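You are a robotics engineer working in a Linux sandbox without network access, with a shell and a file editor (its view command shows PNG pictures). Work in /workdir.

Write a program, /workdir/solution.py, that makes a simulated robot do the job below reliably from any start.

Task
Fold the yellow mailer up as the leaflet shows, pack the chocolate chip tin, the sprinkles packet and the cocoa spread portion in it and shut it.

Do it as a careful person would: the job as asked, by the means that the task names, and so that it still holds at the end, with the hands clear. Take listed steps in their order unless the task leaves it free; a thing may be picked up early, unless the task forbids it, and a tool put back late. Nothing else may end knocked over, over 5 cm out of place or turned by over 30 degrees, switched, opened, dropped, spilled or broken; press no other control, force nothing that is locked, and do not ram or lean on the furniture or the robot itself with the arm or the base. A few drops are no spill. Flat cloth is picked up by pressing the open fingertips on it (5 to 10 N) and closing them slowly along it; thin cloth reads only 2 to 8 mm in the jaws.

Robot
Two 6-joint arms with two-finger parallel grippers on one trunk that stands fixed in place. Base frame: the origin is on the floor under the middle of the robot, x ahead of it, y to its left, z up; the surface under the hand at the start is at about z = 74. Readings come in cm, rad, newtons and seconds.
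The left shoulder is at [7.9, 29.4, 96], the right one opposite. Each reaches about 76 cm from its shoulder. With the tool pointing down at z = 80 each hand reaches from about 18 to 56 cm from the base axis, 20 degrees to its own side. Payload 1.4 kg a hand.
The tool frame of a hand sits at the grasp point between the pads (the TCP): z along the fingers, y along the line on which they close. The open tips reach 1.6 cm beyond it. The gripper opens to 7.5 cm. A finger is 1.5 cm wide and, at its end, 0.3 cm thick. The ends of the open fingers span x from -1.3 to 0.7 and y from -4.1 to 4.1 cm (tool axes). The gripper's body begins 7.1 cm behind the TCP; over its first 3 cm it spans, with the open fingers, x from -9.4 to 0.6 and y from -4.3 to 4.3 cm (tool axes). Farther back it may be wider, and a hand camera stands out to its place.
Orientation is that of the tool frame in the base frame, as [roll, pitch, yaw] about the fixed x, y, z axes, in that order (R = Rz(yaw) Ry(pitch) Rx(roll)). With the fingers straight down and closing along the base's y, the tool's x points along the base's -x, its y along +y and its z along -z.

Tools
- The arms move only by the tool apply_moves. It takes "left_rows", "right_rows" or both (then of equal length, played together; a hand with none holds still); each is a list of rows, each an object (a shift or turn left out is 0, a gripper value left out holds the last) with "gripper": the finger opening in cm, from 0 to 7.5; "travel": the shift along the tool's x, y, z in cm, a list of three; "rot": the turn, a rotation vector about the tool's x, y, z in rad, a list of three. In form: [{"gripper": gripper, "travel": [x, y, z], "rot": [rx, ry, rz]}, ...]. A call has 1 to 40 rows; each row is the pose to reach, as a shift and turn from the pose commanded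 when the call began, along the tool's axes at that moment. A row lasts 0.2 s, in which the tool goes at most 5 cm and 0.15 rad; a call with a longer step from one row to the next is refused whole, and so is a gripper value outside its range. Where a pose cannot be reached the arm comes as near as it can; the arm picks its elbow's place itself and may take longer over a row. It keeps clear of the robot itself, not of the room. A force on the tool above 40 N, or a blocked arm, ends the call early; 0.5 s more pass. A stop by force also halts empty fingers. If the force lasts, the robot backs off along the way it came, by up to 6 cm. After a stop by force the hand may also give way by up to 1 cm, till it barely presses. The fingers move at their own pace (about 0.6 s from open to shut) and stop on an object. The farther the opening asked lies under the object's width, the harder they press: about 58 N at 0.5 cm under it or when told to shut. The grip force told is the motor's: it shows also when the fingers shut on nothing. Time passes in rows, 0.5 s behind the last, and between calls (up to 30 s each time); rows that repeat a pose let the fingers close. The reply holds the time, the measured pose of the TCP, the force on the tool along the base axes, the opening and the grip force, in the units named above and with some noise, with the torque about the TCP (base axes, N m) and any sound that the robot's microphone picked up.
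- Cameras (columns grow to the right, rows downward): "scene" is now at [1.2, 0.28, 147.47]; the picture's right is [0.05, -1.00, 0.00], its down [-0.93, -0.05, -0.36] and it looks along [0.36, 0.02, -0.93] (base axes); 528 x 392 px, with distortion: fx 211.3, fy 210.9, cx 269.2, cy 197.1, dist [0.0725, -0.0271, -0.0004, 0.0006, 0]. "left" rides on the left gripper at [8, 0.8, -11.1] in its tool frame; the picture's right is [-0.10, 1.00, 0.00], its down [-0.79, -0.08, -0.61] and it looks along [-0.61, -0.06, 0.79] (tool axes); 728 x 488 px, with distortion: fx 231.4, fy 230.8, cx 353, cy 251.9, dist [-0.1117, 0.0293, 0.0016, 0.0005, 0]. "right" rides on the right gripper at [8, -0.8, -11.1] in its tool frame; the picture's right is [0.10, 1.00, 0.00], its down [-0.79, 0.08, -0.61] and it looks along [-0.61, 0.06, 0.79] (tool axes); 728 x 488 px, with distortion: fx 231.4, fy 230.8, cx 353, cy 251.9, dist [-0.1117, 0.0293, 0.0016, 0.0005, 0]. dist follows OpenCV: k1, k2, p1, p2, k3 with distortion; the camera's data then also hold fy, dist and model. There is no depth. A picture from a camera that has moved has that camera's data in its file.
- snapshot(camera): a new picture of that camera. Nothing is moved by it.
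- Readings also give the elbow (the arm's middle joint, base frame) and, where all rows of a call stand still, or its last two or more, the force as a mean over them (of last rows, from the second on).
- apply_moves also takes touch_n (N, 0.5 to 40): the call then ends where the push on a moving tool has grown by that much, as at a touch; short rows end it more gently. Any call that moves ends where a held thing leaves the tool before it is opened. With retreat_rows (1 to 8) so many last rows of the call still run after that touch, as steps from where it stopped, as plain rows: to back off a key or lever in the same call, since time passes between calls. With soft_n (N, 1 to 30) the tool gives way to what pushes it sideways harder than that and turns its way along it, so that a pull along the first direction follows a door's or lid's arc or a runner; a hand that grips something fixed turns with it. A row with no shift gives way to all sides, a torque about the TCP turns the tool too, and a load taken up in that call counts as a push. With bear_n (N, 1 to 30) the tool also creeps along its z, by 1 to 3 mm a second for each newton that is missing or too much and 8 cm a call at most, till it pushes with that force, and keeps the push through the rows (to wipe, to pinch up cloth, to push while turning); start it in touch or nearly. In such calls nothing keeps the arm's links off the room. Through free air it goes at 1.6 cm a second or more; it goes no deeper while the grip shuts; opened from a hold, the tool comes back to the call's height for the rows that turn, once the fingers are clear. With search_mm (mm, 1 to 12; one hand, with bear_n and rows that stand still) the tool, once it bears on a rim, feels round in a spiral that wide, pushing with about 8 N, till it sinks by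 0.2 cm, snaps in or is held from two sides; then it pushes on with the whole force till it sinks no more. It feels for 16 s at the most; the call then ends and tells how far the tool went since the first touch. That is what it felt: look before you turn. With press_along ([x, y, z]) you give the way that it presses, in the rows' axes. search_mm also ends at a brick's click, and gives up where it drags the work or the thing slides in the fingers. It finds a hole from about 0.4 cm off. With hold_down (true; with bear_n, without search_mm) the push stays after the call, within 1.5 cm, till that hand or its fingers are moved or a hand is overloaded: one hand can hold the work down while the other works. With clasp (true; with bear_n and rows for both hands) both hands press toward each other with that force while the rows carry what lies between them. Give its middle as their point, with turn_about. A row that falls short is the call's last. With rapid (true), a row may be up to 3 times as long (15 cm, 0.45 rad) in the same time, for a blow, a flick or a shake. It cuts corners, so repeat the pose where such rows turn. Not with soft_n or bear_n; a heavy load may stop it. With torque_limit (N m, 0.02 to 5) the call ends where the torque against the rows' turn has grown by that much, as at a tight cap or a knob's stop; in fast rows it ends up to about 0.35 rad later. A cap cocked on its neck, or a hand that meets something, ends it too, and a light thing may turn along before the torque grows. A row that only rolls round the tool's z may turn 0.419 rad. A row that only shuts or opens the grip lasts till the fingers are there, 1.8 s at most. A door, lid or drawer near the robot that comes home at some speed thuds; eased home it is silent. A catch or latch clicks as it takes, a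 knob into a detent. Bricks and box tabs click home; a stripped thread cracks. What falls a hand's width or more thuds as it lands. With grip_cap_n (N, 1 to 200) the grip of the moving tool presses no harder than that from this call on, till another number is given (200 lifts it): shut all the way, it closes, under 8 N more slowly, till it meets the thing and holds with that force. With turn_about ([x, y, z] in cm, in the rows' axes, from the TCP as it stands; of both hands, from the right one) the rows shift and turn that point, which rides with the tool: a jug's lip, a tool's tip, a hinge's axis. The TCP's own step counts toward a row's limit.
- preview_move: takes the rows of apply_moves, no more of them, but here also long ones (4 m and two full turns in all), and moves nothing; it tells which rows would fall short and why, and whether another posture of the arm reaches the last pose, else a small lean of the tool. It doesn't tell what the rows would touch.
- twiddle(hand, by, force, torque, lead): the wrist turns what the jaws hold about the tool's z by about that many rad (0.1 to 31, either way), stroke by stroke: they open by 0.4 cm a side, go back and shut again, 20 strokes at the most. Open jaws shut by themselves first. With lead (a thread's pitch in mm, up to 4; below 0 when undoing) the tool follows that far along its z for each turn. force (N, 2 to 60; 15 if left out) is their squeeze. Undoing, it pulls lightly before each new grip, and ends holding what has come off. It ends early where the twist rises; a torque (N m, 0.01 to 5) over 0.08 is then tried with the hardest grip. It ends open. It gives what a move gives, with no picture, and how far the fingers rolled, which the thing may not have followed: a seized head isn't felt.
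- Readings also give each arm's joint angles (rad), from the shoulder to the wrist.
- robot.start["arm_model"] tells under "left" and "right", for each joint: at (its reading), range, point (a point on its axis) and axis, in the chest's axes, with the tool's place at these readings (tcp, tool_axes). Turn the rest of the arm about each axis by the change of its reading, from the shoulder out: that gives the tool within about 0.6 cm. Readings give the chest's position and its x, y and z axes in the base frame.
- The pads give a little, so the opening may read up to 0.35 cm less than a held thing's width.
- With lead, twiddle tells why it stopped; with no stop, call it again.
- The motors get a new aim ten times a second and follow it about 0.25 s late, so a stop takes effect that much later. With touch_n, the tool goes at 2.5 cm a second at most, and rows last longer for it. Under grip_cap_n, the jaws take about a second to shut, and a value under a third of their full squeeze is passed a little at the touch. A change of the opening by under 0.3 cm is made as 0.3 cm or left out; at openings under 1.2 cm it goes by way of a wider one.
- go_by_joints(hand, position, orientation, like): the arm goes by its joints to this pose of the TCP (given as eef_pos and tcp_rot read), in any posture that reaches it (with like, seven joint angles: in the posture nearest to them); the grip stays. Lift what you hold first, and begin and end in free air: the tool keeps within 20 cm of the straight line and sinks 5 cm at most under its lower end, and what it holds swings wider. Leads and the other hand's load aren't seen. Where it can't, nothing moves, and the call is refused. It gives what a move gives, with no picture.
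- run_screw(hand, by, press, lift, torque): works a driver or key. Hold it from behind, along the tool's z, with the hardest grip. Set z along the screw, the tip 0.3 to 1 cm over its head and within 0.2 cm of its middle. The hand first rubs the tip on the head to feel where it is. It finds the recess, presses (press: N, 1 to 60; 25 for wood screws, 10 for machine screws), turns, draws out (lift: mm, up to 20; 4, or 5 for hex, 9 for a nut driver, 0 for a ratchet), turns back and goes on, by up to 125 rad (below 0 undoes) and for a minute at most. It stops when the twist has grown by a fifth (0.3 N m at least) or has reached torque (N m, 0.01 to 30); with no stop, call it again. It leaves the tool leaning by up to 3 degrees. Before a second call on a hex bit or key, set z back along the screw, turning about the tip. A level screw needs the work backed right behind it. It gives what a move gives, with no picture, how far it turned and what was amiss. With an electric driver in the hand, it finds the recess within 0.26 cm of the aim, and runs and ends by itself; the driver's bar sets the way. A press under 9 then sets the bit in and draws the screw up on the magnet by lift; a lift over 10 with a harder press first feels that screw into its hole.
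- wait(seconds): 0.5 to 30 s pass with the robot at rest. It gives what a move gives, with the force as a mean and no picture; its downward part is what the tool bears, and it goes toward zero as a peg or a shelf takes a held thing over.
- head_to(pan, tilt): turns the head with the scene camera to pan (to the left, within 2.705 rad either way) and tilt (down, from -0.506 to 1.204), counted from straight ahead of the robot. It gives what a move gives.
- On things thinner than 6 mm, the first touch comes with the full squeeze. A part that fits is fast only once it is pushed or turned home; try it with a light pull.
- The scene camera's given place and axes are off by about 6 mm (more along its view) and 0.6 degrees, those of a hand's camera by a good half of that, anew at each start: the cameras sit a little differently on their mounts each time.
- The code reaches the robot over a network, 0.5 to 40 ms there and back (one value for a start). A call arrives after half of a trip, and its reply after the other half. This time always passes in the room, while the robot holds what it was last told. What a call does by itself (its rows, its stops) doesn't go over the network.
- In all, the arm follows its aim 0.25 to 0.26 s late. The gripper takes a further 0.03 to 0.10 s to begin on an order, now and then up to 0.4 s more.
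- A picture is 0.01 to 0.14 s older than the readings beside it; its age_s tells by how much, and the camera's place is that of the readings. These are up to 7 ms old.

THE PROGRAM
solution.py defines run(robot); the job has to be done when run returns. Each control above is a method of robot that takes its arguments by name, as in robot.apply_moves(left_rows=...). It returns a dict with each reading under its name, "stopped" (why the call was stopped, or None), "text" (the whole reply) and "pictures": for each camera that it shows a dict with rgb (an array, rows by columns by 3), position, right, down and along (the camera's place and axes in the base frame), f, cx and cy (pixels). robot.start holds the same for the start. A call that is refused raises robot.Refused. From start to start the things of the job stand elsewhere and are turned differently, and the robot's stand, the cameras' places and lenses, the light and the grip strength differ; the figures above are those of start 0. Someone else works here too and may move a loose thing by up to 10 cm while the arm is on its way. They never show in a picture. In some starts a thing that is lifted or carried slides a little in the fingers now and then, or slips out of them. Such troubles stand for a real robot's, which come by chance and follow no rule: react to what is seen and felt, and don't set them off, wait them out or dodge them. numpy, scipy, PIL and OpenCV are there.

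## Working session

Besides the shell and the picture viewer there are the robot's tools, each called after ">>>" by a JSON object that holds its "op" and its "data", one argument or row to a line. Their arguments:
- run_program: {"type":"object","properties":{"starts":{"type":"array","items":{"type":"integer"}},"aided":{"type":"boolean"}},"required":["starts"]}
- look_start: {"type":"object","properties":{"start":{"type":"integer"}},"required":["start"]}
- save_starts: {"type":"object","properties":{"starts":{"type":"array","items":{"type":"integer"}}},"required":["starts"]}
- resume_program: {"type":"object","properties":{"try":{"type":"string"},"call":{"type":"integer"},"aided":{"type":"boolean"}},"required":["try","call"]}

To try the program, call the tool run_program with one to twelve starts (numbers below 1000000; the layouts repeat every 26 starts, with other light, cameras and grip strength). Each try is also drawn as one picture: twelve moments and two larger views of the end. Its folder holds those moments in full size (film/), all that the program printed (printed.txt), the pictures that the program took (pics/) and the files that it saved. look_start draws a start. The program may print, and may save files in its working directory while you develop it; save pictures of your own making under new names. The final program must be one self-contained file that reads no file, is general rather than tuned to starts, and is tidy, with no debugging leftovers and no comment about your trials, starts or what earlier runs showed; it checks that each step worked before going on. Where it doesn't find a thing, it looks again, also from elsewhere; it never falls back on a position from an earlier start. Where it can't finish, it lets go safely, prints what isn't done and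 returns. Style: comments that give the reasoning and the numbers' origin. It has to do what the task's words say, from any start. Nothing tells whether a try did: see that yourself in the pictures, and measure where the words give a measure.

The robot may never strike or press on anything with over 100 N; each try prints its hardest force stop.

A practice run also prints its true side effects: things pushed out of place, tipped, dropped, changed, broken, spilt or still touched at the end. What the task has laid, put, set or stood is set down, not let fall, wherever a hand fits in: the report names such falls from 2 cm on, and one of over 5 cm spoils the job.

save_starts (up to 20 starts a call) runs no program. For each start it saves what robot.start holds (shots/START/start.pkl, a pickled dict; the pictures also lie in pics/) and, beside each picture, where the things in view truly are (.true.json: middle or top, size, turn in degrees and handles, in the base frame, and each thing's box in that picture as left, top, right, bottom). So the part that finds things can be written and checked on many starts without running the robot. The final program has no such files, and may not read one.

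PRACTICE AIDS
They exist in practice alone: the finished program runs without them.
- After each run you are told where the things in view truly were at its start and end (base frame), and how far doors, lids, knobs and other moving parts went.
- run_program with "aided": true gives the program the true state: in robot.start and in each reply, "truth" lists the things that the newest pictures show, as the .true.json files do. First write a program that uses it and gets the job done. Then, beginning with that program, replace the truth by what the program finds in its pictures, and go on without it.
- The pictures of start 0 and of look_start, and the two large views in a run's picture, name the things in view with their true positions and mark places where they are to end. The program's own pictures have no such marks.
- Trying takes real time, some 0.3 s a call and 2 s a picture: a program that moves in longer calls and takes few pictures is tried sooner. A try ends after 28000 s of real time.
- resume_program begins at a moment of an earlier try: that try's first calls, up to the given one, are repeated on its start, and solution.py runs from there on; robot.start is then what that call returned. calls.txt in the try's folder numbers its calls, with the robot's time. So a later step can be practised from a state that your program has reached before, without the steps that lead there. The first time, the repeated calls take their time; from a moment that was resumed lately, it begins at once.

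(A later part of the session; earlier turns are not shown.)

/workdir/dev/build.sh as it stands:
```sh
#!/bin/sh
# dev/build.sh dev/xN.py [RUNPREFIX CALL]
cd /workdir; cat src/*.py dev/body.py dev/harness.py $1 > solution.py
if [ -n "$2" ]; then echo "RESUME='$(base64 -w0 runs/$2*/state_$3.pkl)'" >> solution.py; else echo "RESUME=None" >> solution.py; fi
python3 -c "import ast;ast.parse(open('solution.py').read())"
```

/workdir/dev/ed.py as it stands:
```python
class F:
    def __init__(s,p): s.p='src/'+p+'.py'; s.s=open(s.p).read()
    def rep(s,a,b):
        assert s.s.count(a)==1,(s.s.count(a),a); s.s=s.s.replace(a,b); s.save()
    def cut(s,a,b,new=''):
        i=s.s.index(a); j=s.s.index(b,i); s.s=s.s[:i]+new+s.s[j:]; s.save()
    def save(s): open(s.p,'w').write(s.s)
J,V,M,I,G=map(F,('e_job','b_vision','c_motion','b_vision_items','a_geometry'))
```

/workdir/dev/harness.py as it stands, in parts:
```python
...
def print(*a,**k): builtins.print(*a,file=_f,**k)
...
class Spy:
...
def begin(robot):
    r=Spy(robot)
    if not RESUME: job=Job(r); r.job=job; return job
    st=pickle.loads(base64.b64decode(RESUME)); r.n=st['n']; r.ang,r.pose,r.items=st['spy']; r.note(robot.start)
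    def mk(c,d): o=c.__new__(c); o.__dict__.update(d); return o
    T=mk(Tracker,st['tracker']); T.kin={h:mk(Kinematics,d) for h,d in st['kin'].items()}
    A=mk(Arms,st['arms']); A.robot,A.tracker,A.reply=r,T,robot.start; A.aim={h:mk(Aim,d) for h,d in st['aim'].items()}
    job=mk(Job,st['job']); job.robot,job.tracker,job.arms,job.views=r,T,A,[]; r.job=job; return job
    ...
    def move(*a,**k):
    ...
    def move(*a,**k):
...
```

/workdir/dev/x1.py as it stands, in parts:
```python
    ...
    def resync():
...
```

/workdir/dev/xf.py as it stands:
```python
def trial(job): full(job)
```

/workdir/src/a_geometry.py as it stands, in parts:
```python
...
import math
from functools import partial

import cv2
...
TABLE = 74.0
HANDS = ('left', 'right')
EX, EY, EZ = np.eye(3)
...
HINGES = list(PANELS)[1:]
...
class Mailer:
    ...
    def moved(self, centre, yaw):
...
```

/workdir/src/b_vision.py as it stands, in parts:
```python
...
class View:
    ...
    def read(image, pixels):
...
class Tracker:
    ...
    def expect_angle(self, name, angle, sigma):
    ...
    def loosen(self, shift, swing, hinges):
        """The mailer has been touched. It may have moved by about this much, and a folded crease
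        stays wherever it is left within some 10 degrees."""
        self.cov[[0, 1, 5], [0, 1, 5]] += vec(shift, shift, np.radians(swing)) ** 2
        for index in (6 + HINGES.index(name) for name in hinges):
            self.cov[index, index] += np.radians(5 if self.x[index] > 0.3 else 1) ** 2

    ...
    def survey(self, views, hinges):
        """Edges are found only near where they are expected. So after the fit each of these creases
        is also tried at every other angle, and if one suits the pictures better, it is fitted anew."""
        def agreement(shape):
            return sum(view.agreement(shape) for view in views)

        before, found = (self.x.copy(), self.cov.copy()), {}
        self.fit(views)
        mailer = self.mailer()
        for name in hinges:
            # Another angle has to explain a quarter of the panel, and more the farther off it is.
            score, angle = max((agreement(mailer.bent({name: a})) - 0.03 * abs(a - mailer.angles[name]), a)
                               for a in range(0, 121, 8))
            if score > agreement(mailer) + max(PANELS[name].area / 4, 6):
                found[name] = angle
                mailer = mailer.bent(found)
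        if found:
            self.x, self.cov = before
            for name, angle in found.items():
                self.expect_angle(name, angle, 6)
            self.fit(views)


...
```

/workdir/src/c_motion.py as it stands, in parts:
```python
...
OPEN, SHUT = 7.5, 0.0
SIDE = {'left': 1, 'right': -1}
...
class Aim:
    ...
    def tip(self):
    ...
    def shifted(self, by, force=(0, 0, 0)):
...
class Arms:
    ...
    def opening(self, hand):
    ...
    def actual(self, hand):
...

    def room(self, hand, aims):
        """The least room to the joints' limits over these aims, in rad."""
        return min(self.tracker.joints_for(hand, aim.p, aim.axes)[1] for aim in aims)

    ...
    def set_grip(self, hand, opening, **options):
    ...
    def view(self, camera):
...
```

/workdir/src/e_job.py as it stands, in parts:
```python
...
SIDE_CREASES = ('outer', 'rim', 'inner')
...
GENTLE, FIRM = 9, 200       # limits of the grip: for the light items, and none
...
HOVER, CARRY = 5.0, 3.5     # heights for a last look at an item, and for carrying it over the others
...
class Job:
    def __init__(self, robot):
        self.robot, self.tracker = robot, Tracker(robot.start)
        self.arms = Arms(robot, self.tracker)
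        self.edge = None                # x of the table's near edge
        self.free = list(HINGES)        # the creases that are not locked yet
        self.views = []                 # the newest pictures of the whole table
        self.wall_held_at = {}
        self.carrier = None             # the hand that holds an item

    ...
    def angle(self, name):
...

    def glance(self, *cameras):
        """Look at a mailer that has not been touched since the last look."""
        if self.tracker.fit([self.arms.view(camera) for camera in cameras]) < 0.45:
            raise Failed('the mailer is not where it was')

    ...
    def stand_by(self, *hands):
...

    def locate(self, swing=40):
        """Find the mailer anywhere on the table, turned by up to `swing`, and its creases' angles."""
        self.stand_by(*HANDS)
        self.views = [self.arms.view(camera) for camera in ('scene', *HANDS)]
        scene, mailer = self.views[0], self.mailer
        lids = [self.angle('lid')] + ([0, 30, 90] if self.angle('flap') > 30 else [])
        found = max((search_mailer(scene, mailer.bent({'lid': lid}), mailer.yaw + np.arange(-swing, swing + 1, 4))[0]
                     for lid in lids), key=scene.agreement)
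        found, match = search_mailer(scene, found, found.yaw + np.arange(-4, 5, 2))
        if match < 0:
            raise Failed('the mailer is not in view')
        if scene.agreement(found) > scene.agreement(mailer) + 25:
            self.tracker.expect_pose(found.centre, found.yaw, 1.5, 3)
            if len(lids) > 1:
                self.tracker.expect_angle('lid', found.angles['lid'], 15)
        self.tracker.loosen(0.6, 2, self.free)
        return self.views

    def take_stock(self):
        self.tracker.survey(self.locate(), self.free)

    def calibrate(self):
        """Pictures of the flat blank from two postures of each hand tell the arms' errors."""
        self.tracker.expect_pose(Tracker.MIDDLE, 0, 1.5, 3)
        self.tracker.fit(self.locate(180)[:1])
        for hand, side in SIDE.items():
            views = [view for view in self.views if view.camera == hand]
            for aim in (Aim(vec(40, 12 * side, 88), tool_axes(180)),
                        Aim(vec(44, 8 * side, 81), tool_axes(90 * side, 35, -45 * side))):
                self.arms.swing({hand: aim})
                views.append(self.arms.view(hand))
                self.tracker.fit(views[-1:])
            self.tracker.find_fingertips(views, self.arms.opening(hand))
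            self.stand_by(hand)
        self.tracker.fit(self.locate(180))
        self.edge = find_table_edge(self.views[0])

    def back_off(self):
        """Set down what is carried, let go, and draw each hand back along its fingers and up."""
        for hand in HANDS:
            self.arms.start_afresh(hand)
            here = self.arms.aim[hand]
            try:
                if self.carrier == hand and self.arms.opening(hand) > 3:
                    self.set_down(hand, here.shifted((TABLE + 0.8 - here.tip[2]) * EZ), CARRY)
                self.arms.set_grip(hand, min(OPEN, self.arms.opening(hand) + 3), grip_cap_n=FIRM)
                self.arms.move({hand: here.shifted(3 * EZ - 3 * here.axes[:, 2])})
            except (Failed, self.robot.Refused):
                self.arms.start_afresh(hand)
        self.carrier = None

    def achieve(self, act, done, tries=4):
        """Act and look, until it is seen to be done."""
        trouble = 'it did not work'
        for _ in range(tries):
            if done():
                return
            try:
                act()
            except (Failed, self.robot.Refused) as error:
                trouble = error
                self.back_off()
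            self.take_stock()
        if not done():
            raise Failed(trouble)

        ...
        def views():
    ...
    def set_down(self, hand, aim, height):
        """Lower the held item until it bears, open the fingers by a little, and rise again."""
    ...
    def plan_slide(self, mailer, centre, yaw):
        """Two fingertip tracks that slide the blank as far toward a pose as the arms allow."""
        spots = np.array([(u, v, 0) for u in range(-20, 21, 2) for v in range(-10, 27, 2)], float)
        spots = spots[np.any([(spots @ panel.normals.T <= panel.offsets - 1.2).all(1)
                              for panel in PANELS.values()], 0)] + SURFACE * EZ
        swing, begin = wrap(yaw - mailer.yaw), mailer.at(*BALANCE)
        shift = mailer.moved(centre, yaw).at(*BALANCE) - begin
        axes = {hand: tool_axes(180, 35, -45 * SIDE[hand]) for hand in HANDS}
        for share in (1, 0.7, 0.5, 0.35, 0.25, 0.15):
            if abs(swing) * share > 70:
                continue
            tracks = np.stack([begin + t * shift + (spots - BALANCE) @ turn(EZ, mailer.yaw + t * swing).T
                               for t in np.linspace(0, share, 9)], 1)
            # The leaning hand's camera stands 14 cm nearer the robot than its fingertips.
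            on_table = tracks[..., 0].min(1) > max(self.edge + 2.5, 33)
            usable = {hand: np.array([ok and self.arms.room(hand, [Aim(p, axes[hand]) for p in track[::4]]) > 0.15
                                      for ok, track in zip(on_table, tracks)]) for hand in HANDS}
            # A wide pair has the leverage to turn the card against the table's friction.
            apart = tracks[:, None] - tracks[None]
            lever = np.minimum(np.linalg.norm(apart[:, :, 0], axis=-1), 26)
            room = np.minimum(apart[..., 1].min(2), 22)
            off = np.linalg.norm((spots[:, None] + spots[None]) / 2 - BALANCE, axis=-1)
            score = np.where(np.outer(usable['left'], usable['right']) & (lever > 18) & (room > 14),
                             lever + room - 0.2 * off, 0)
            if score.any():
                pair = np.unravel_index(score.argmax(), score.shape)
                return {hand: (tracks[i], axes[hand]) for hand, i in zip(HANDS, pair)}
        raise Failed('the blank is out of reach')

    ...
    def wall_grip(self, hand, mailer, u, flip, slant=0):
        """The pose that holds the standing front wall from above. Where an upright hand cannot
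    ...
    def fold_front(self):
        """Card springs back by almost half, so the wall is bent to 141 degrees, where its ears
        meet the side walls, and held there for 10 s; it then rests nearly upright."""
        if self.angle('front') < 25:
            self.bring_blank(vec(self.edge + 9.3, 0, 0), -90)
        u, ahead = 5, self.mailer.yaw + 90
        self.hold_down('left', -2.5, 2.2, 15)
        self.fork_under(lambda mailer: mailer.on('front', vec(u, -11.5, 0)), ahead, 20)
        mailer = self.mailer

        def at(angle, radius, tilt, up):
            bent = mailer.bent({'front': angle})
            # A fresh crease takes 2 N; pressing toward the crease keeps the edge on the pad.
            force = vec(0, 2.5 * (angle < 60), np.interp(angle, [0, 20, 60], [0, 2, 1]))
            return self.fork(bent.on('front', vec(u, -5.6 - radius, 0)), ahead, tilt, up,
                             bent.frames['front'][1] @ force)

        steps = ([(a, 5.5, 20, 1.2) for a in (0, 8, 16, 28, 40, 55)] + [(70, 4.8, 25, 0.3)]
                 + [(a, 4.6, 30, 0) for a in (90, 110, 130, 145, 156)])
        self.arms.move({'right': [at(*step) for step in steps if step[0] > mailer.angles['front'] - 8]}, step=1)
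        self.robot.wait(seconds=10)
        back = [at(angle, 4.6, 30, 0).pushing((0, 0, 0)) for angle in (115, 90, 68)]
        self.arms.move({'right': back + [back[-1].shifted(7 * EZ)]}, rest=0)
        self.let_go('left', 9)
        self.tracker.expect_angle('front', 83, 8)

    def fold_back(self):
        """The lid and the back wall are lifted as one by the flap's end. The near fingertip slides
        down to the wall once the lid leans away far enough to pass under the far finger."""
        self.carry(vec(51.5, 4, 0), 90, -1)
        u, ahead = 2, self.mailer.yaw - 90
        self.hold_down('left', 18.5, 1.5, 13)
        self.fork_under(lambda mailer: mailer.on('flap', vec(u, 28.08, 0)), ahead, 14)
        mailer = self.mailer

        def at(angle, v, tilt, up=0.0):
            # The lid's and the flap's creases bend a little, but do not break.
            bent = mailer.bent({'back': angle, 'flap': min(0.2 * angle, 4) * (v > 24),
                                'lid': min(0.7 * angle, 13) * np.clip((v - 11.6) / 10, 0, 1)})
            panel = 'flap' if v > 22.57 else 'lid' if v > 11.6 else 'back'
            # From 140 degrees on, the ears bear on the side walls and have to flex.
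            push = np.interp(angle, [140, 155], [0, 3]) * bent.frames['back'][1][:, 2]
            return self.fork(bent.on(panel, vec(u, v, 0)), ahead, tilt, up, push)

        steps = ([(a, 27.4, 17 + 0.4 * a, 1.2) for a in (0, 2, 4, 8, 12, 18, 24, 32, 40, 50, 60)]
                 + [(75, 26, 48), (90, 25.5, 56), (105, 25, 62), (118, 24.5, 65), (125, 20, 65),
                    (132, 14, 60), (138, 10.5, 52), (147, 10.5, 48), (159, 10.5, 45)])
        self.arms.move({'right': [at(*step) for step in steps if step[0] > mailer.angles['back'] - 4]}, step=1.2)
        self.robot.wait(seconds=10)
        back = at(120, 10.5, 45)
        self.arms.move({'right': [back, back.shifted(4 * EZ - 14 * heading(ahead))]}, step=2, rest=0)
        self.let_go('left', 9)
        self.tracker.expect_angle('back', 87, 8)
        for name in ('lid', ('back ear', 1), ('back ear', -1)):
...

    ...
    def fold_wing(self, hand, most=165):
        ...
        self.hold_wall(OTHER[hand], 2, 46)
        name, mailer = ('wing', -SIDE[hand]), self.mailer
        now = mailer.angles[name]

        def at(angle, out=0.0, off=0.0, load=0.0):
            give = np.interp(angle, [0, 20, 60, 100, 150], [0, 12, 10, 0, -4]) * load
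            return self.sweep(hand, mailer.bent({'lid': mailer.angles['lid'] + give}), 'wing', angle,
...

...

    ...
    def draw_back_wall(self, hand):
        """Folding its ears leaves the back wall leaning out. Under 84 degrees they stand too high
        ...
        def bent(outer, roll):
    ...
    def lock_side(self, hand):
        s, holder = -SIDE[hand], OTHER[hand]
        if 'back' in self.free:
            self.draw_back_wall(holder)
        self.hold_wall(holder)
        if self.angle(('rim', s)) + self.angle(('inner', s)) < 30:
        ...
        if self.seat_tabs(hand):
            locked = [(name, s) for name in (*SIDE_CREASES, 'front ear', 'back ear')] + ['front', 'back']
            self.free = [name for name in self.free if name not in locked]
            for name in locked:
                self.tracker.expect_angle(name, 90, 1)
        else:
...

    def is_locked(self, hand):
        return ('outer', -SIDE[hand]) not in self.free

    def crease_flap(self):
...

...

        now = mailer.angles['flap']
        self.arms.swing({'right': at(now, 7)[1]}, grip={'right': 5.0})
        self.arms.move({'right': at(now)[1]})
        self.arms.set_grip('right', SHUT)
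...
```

```bash
cd /workdir && grep -n "def fold_ear(" -A16 runs/070_start4/solution.py; grep -n "def fold_back" -A30 runs/070_start4/solution.py | tail -20;  grep -n "^SWEEPS" -A3 runs/070_start4/solution.py; cat runs/070_start9/out.txt runs/070_start14/out.txt | grep -v "^ *File\|^    "
```

```text
1407:    def fold_ear(self, hand, ear, most=160):
1408-        """An ear springs back to 0.57 of its fold. The back wall gives way to the push."""
1409-        name, mailer = (ear, -SIDE[hand]), self.mailer
1410-        now, back = mailer.angles[name], mailer.angles['back']
1411-
1412-        def at(angle, out=0.0, off=0.0):
1413-            leaning = mailer.bent({'back': np.interp(angle, [90, 150], [back, 66])})
1414-            return self.sweep(hand, leaning, ear, angle, out, off)
1415-
1416-        self.arms.swing({hand: at(now, 5, 1)}, grip={hand: SHUT})
1417-        self.arms.move({hand: [at(now, 0, 1)] + [at(a) for a in np.linspace(now, most, 12)]}, step=1)
1418-        self.robot.wait(seconds=3)
1419-        self.arms.move({hand: [at(a) for a in (135, 110, 90, 70)] + [at(70, 0, 5)]}, rest=0)
1420-        self.tracker.expect_angle(name, 88, 10)
1421-        self.tracker.expect_angle('back', back - 5, 10)
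1422-        self.look(hand)
1423-
1368-            bent = mailer.bent({'back': angle, 'flap': min(0.2 * angle, 4) * (v > 24),
1369-                                'lid': min(0.7 * angle, 13) * np.clip((v - 11.6) / 10, 0, 1)})
1370-            panel = 'flap' if v > 22.57 else 'lid' if v > 11.6 else 'back'
1371-            # From 140 degrees on, the ears bear on the side walls and have to flex.
1372-            push = np.interp(angle, [140, 155], [0, 10]) * bent.frames['back'][1][:, 2]
1373-            return self.fork(bent.on(panel, vec(u, v, 0)), ahead, tilt, up, push)
1374-
1375-        steps = ([(a, 27.4, 17 + 0.4 * a, 1.2) for a in (0, 2, 4, 8, 12, 18, 24, 32, 40, 50, 60)]
1376-                 + [(75, 26, 48), (90, 25.5, 56), (105, 25, 62), (118, 24.5, 65), (125, 20, 65),
1377-                    (132, 14, 60), (138, 10.5, 52), (147, 10.5, 48), (159, 10.5, 45)])
1378-        self.arms.move({'right': [at(*step) for step in steps if step[0] > mailer.angles['back'] - 4]}, step=1.2)
1379-        self.robot.wait(seconds=10)
1380-        back = at(120, 10.5, 45)
1381-        self.arms.move({'right': [back, back.shifted(4 * EZ - 14 * heading(ahead))]}, step=2, rest=0)
1382-        self.let_go('left', 9)
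1383-        self.tracker.expect_angle('back', 87, 8)
1384-        for name in ('lid', ('back ear', 1), ('back ear', -1)):
1385-            self.tracker.expect_angle(name, 0, 5)
1386-
1387-    def face_front(self):
944:SWEEPS = {'front ear': (13, -8.8, [180, 180, 180], [40, 40, 32], [45, 75, 80], [0.4, 0.4, 0.5]),
945-          'back ear': (13, 8.8, [125, 112, 108], [45, 50, 50], [85, 75, 60], [1.0, 0.5, 0.3]),
946-          'wing': (12.6, 16, [125, 112, 108], [45, 50, 50], [85, 75, 60], [0.7, 0.3, 0.3])}
947-GENTLE, FIRM = 9, 200       # limits of the grip: for the light items, and none
0 #22 t40 find blank and table (53.5,5.2)39 e0.8/0 
   TROUBLE #33 put the chocolate chip tin aside the fingers missed the chocolate chip tin ['park']
   AGAIN #40 put the chocolate chip tin aside (53.5,5.2)39 e0.8/0   at[64.8, -12.5, 75.1] 7.0 t0
1 #63 t98 put chocolate chip tin aside (53.5,5.2)39 e0.8/0   at[47.9, -40.5, 75.1] -4.0 t0
2 #86 t136 put sprinkles packet aside (53.5,5.2)39 e0.9/0   at[56.9, -39.9, 75.0] -100.0 t0
3 #105 t166 put cocoa spread portion aside (53.5,5.2)39 e0.9/0   at[47.0, 40.8, 74.9] -75.0 t0
   AGAIN #153 fold the front wall up (51.1,-0.1)-85 e0.8/0 front=34?
4 #171 t320 fold front wall up (51.5,-0.1)-83 e0.8/0 front=35?
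Traceback (most recent call last):
<run_path>.Failed: it did not work

0 #22 t42 find blank and table (41.3,7.1)-93 e0.4/1 
1 #40 t71 put chocolate chip tin aside (41.3,7.1)-93 e0.4/1   at[45.9, -41.5, 75.1] -30.0 t0
2 #58 t103 put sprinkles packet aside (41.3,7.1)-93 e0.3/1   at[37.6, -41.7, 75.0] 75.0 t0
3 #77 t134 put cocoa spread portion aside (41.3,7.1)-93 e0.4/1   at[46.4, 40.9, 74.9] 104.0 t0
4 #99 t190 fold front wall up (40.0,0.5)-90 e0.4/0 front=83?
5 #139 t291 fold back wall up (51.2,3.5)90 e0.5/0 front=65/69? be-=-27/-6 back=97? be+=-27/-6
   TROUBLE #139 turn the front to the robot the front wall is out of reach ['face_front']
   AGAIN #145 turn the front to the robot (51.2,3.5)90 e0.5/0 front=65? be-=-27/-7 back=97? be+=-27/-7
   TROUBLE #145 turn the front to the robot the front wall is out of reach ['face_front']
6 #151 t303 turn front to robot (51.2,3.5)90 e0.5/0 front=65? be-=-27/-7 back=97? be+=-27/-7
Traceback (most recent call last):
<run_path>.Failed: the front wall is out of reach
```

```bash
cd /workdir && cp -r src /tmp/src_071 && cat > /tmp/e.py <<'E'
exec(open('dev/ed.py').read())
M.rep('''    def room(self, hand, aims):''','''    def resync(self, hand):
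        """Rows are steps from the robot's last command, which is known only roughly after a call that
        ended early. A move to an absolute pose, in free air, makes it known again."""
        p, rot = self.command[hand]
        self.reply = self.robot.go_by_joints(
            hand=hand, position=p.tolist(), orientation=Rotation.from_matrix(rot).as_euler('xyz').tolist(),
            like=list(self.reply[hand + '_joint angles']))

    def room(self, hand, aims):''')
J.rep('''        self.free = list(HINGES)        # the creases that are not locked yet
''','''        self.free = []                  # the creases that have been worked on and are not locked
        self.locked = []                # the sides that are locked
''')
J.rep('''    def glance(self, *cameras):''','''    def work_on(self, *names):
        self.free = [name for name in HINGES if name in (*self.free, *names)]

    def glance(self, *cameras):''')
J.cut('''    def locate(self, swing=40):''','''        lids = ''','''    def locate(self):
        """Find the mailer anywhere on the table. A finished box looks alike from both sides, so it
        is taken to be turned by 40 degrees at most."""
        self.stand_by(*HANDS)
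        self.views = [self.arms.view(camera) for camera in ('scene', *HANDS)]
        scene, mailer, swing = self.views[0], self.mailer, 40 if self.locked else 180
''')
J.s=J.s.replace('self.locate(180)','self.locate()'); J.save()
J.cut('''    def back_off(self):''','''    def achieve(''','''    def back_off(self):
        """Set down what is carried, let go, draw each hand back along its fingers, and stand by."""
        for hand in HANDS:
            here = self.arms.actual(hand)
            with suppress(Failed, self.robot.Refused):
                if self.carrier == hand and self.arms.opening(hand) > 3:
                    self.set_down(hand, here.shifted((TABLE + 0.8 - here.tip[2]) * EZ), CARRY)
                self.arms.set_grip(hand, min(OPEN, self.arms.opening(hand) + 3), grip_cap_n=FIRM)
                self.arms.move({hand: here.shifted(4 * EZ - 2 * here.axes[:, 2])})
        self.carrier = None
        for hand in HANDS:
            with suppress(Failed, self.robot.Refused):
                self.stand_by(hand)
                self.arms.resync(hand)

''')
J.rep("max(self.edge + 2.5, 33)","max(self.edge + 2.5, 36)")
J.rep("# The leaning hand's camera stands 14 cm nearer the robot than its fingertips.","# The leaning hand's camera stands 14 cm nearer the robot's plate than its fingertips.")
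J.rep('''        u, ahead = 5, self.mailer.yaw + 90
''','''        u, ahead = 5, self.mailer.yaw + 90
        self.work_on('front')
''')
J.rep('''        u, ahead = 2, self.mailer.yaw - 90
''','''        u, ahead = 2, self.mailer.yaw - 90
        outcome = {'back': 95, 'lid': 0, ('back ear', 1): -24, ('back ear', -1): -24, 'front': 70}
        self.work_on(*outcome)
''')
J.rep("[140, 155], [0, 3])","[140, 155], [0, 10])")
J.rep('''        self.tracker.expect_angle('back', 87, 8)
        for name in ('lid', ('back ear', 1), ('back ear', -1)):
            self.tracker.expect_angle(name, 0, 5)
''','''        for name, angle in outcome.items():
            self.tracker.expect_angle(name, angle, 7)
''')
J.rep('''        now, back = mailer.angles[name], mailer.angles['back']
''','''        now, back = mailer.angles[name], mailer.angles['back']
        self.work_on(name)
''')
J.rep('''        now = mailer.angles[name]

        def at(angle, out=0.0, off=0.0, load=0.0):''','''        now = mailer.angles[name]
        self.work_on(name)

        def at(angle, out=0.0, off=0.0, load=0.0):''')
J.rep('''        if 'back' in self.free:
            self.draw_back_wall(holder)
''','''        self.work_on(*((name, s) for name in SIDE_CREASES))
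        if not self.locked:
            self.draw_back_wall(holder)
''')
J.rep('''            locked = [(name, s) for name in (*SIDE_CREASES, 'front ear', 'back ear')] + ['front', 'back']
            self.free = [name for name in self.free if name not in locked]
            for name in locked:
''','''            self.locked.append(hand)
            held = [(name, s) for name in (*SIDE_CREASES, 'front ear', 'back ear')] + ['front', 'back']
            self.free = [name for name in self.free if name not in held]
            for name in held:
''')
J.rep("return ('outer', -SIDE[hand]) not in self.free","return hand in self.locked")
J.rep('''        now = mailer.angles['flap']
        self.arms.swing({'right': at(now, 7)[1]}''','''        now = mailer.angles['flap']
        self.work_on('flap')
        self.arms.swing({'right': at(now, 7)[1]}''')
G.rep("from functools import partial\n","from contextlib import suppress\nfrom functools import partial\n")
V.rep("5 if self.x[index] > 0.3 else 1","5 if abs(self.x[index]) > 0.3 else 1")
V.rep("range(0, 121, 8)","range(-24, 121, 8)")
s=open('dev/harness.py').read()
s=s.replace("r.job=job; return job\ndef use_truth","r.job=job\n    job.__dict__.setdefault('carrier',None)\n    if 'locked' not in job.__dict__: job.locked=[h for h in HANDS if ('outer',-SIDE[h]) not in job.free]; job.free=[n for n in job.free if abs(job.angle(n))>5 or n=='lid']\n    return job\ndef use_truth")
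open('dev/harness.py','w').write(s)
E
python3 /tmp/e.py; (for i in 0 1 2 3; do python3 dev/mock.py $(seq $i 4 25) > /tmp/m$i.txt 2>&1 & done; wait; cat /tmp/m?.txt | cut -c1-60,150-400); nproc
```

```text
0 30 286 choc:30/-3/5.0 >46,-41 spri:30/21/4.0 >46,-41 s s s
4 25 290 choc:30/-2/5.0 >50,-41 spri:30/-60/4.0 >46,-41 coco
8 26 280 choc:30/-2/5.0 >46,-41 spri:30/26/4.0 >46,-41 s cho
12 29 269 choc:30/-5/5.0 >36,-41 spri:30/-53/4.0 >36,-41 s c
16 24 277 choc:30/-1/5.0 >38,-41 spri:30/27/4.0 >38,-41 s s 
20 25 275 choc:30/-9/5.0 >34,-41 coco:30/32/4.2 >45,41 s s s
24 25 259 choc:30/-6/5.0 >46,-41 spri:45/86/4.0 >46,-41 s s 
1 25 299 choc:30/6/5.0 >46,-41 spri:30/0/4.0 >46,-41 coco:30
5 29 282 choc:30/6/5.0 >35,-41 coco:15/86/4.2 >36,41 s s s c
9 40 300 choc:45/2/5.0 >46,-41 spri:30/64/4.0 >46,-41 coco:4
13 30 286 choc:30/4/5.0 >36,-41 spri:30/-26/4.0 >35,-41 s s 
17 30 290 choc:45/10/5.0 >35,-41 spri:30/-49/4.0 >35,-41 coc
21 30 289 choc:30/-7/5.0 >46,-41 spri:45/-24/6.5 >46,-41 s s
25 30 275 spri:30/55/4.0 >40,-41 coco:30/-75/4.2 >43,41 s s 
2 24 279 choc:30/0/5.0 >36,-41 spri:30/-7/4.0 >34,-41 coco:3
6 35 269 choc:30/3/5.0 >40,-41 spri:30/13/4.0 >40,-41 s choc
10 24 242 choc:30/3/5.0 >34,-41 coco:30/62/4.2 >41,41 s s s 
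14 29 290 choc:30/4/5.0 >46,-41 spri:45/-45/4.0 >46,-41 coco
18 30 292 choc:30/-7/5.0 >46,-41 spri:30/99/4.0 >46,-41 s s 
22 31 279 choc:30/-7/5.0 >39,-41 spri:30/36/4.0 >37,-41 coco
3 29 293 choc:30/-3/5.0 >40,-41 spri:45/32/4.0 >40,-41 coco:
7 25 296 choc:30/-5/5.0 >43,-41 spri:30/-31/4.0 >43,-41 coco
11 31 275 choc:30/-2/5.0 >43,-41 spri:30/22/4.0 >43,-41 s s 
15 24 290 choc:30/5/5.0 >46,-41 spri:30/50/4.0 >46,-41 coco:
19 30 282 spri:30/-20/4.0 >46,-41 s s s s s choc:30/8/5.0 >4
23 25 286 choc:30/9/5.0 >46,-41 spri:15/-85/4.0 >38,-41 s s 
2
```

```bash
cd /workdir && grep -c FAIL /tmp/m?.txt; cat > /tmp/a.py <<'E'
exec(open('dev/replay.py').read())
class R: pass
r=R(); r.start=pickle.load(open('shots/14/start.pkl','rb')); job=Job(r)
for c in ((51.5,4),(52.5,3),(53.5,2)):
  for f in (60,65,70,84):
    m=job.mailer.moved(c,90).bent({'front':f,'back':95})
    print(c,f,[(u,fl) for u in(0,-5,5) for fl in(1,-1) if job.wall_grip('left',m,u,fl)])
E
python3 /tmp/a.py; sh dev/build.sh dev/xf.py
```

```text
/tmp/m0.txt:0
/tmp/m1.txt:0
/tmp/m2.txt:0
/tmp/m3.txt:0
(51.5, 4) 60 [(0, 1), (5, 1), (5, -1)]
(51.5, 4) 65 [(0, 1), (5, 1), (5, -1)]
(51.5, 4) 70 [(0, 1), (5, 1), (5, -1)]
(51.5, 4) 84 [(0, 1), (5, 1), (5, -1)]
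(52.5, 3) 60 [(5, 1), (5, -1)]
(52.5, 3) 65 [(5, 1), (5, -1)]
(52.5, 3) 70 [(0, 1), (5, 1), (5, -1)]
(52.5, 3) 84 [(0, 1), (5, 1), (5, -1)]
(53.5, 2) 60 [(5, 1), (5, -1)]
(53.5, 2) 65 [(5, 1), (5, -1)]
(53.5, 2) 70 [(5, 1), (5, -1)]
(53.5, 2) 84 [(5, 1), (5, -1)]
```

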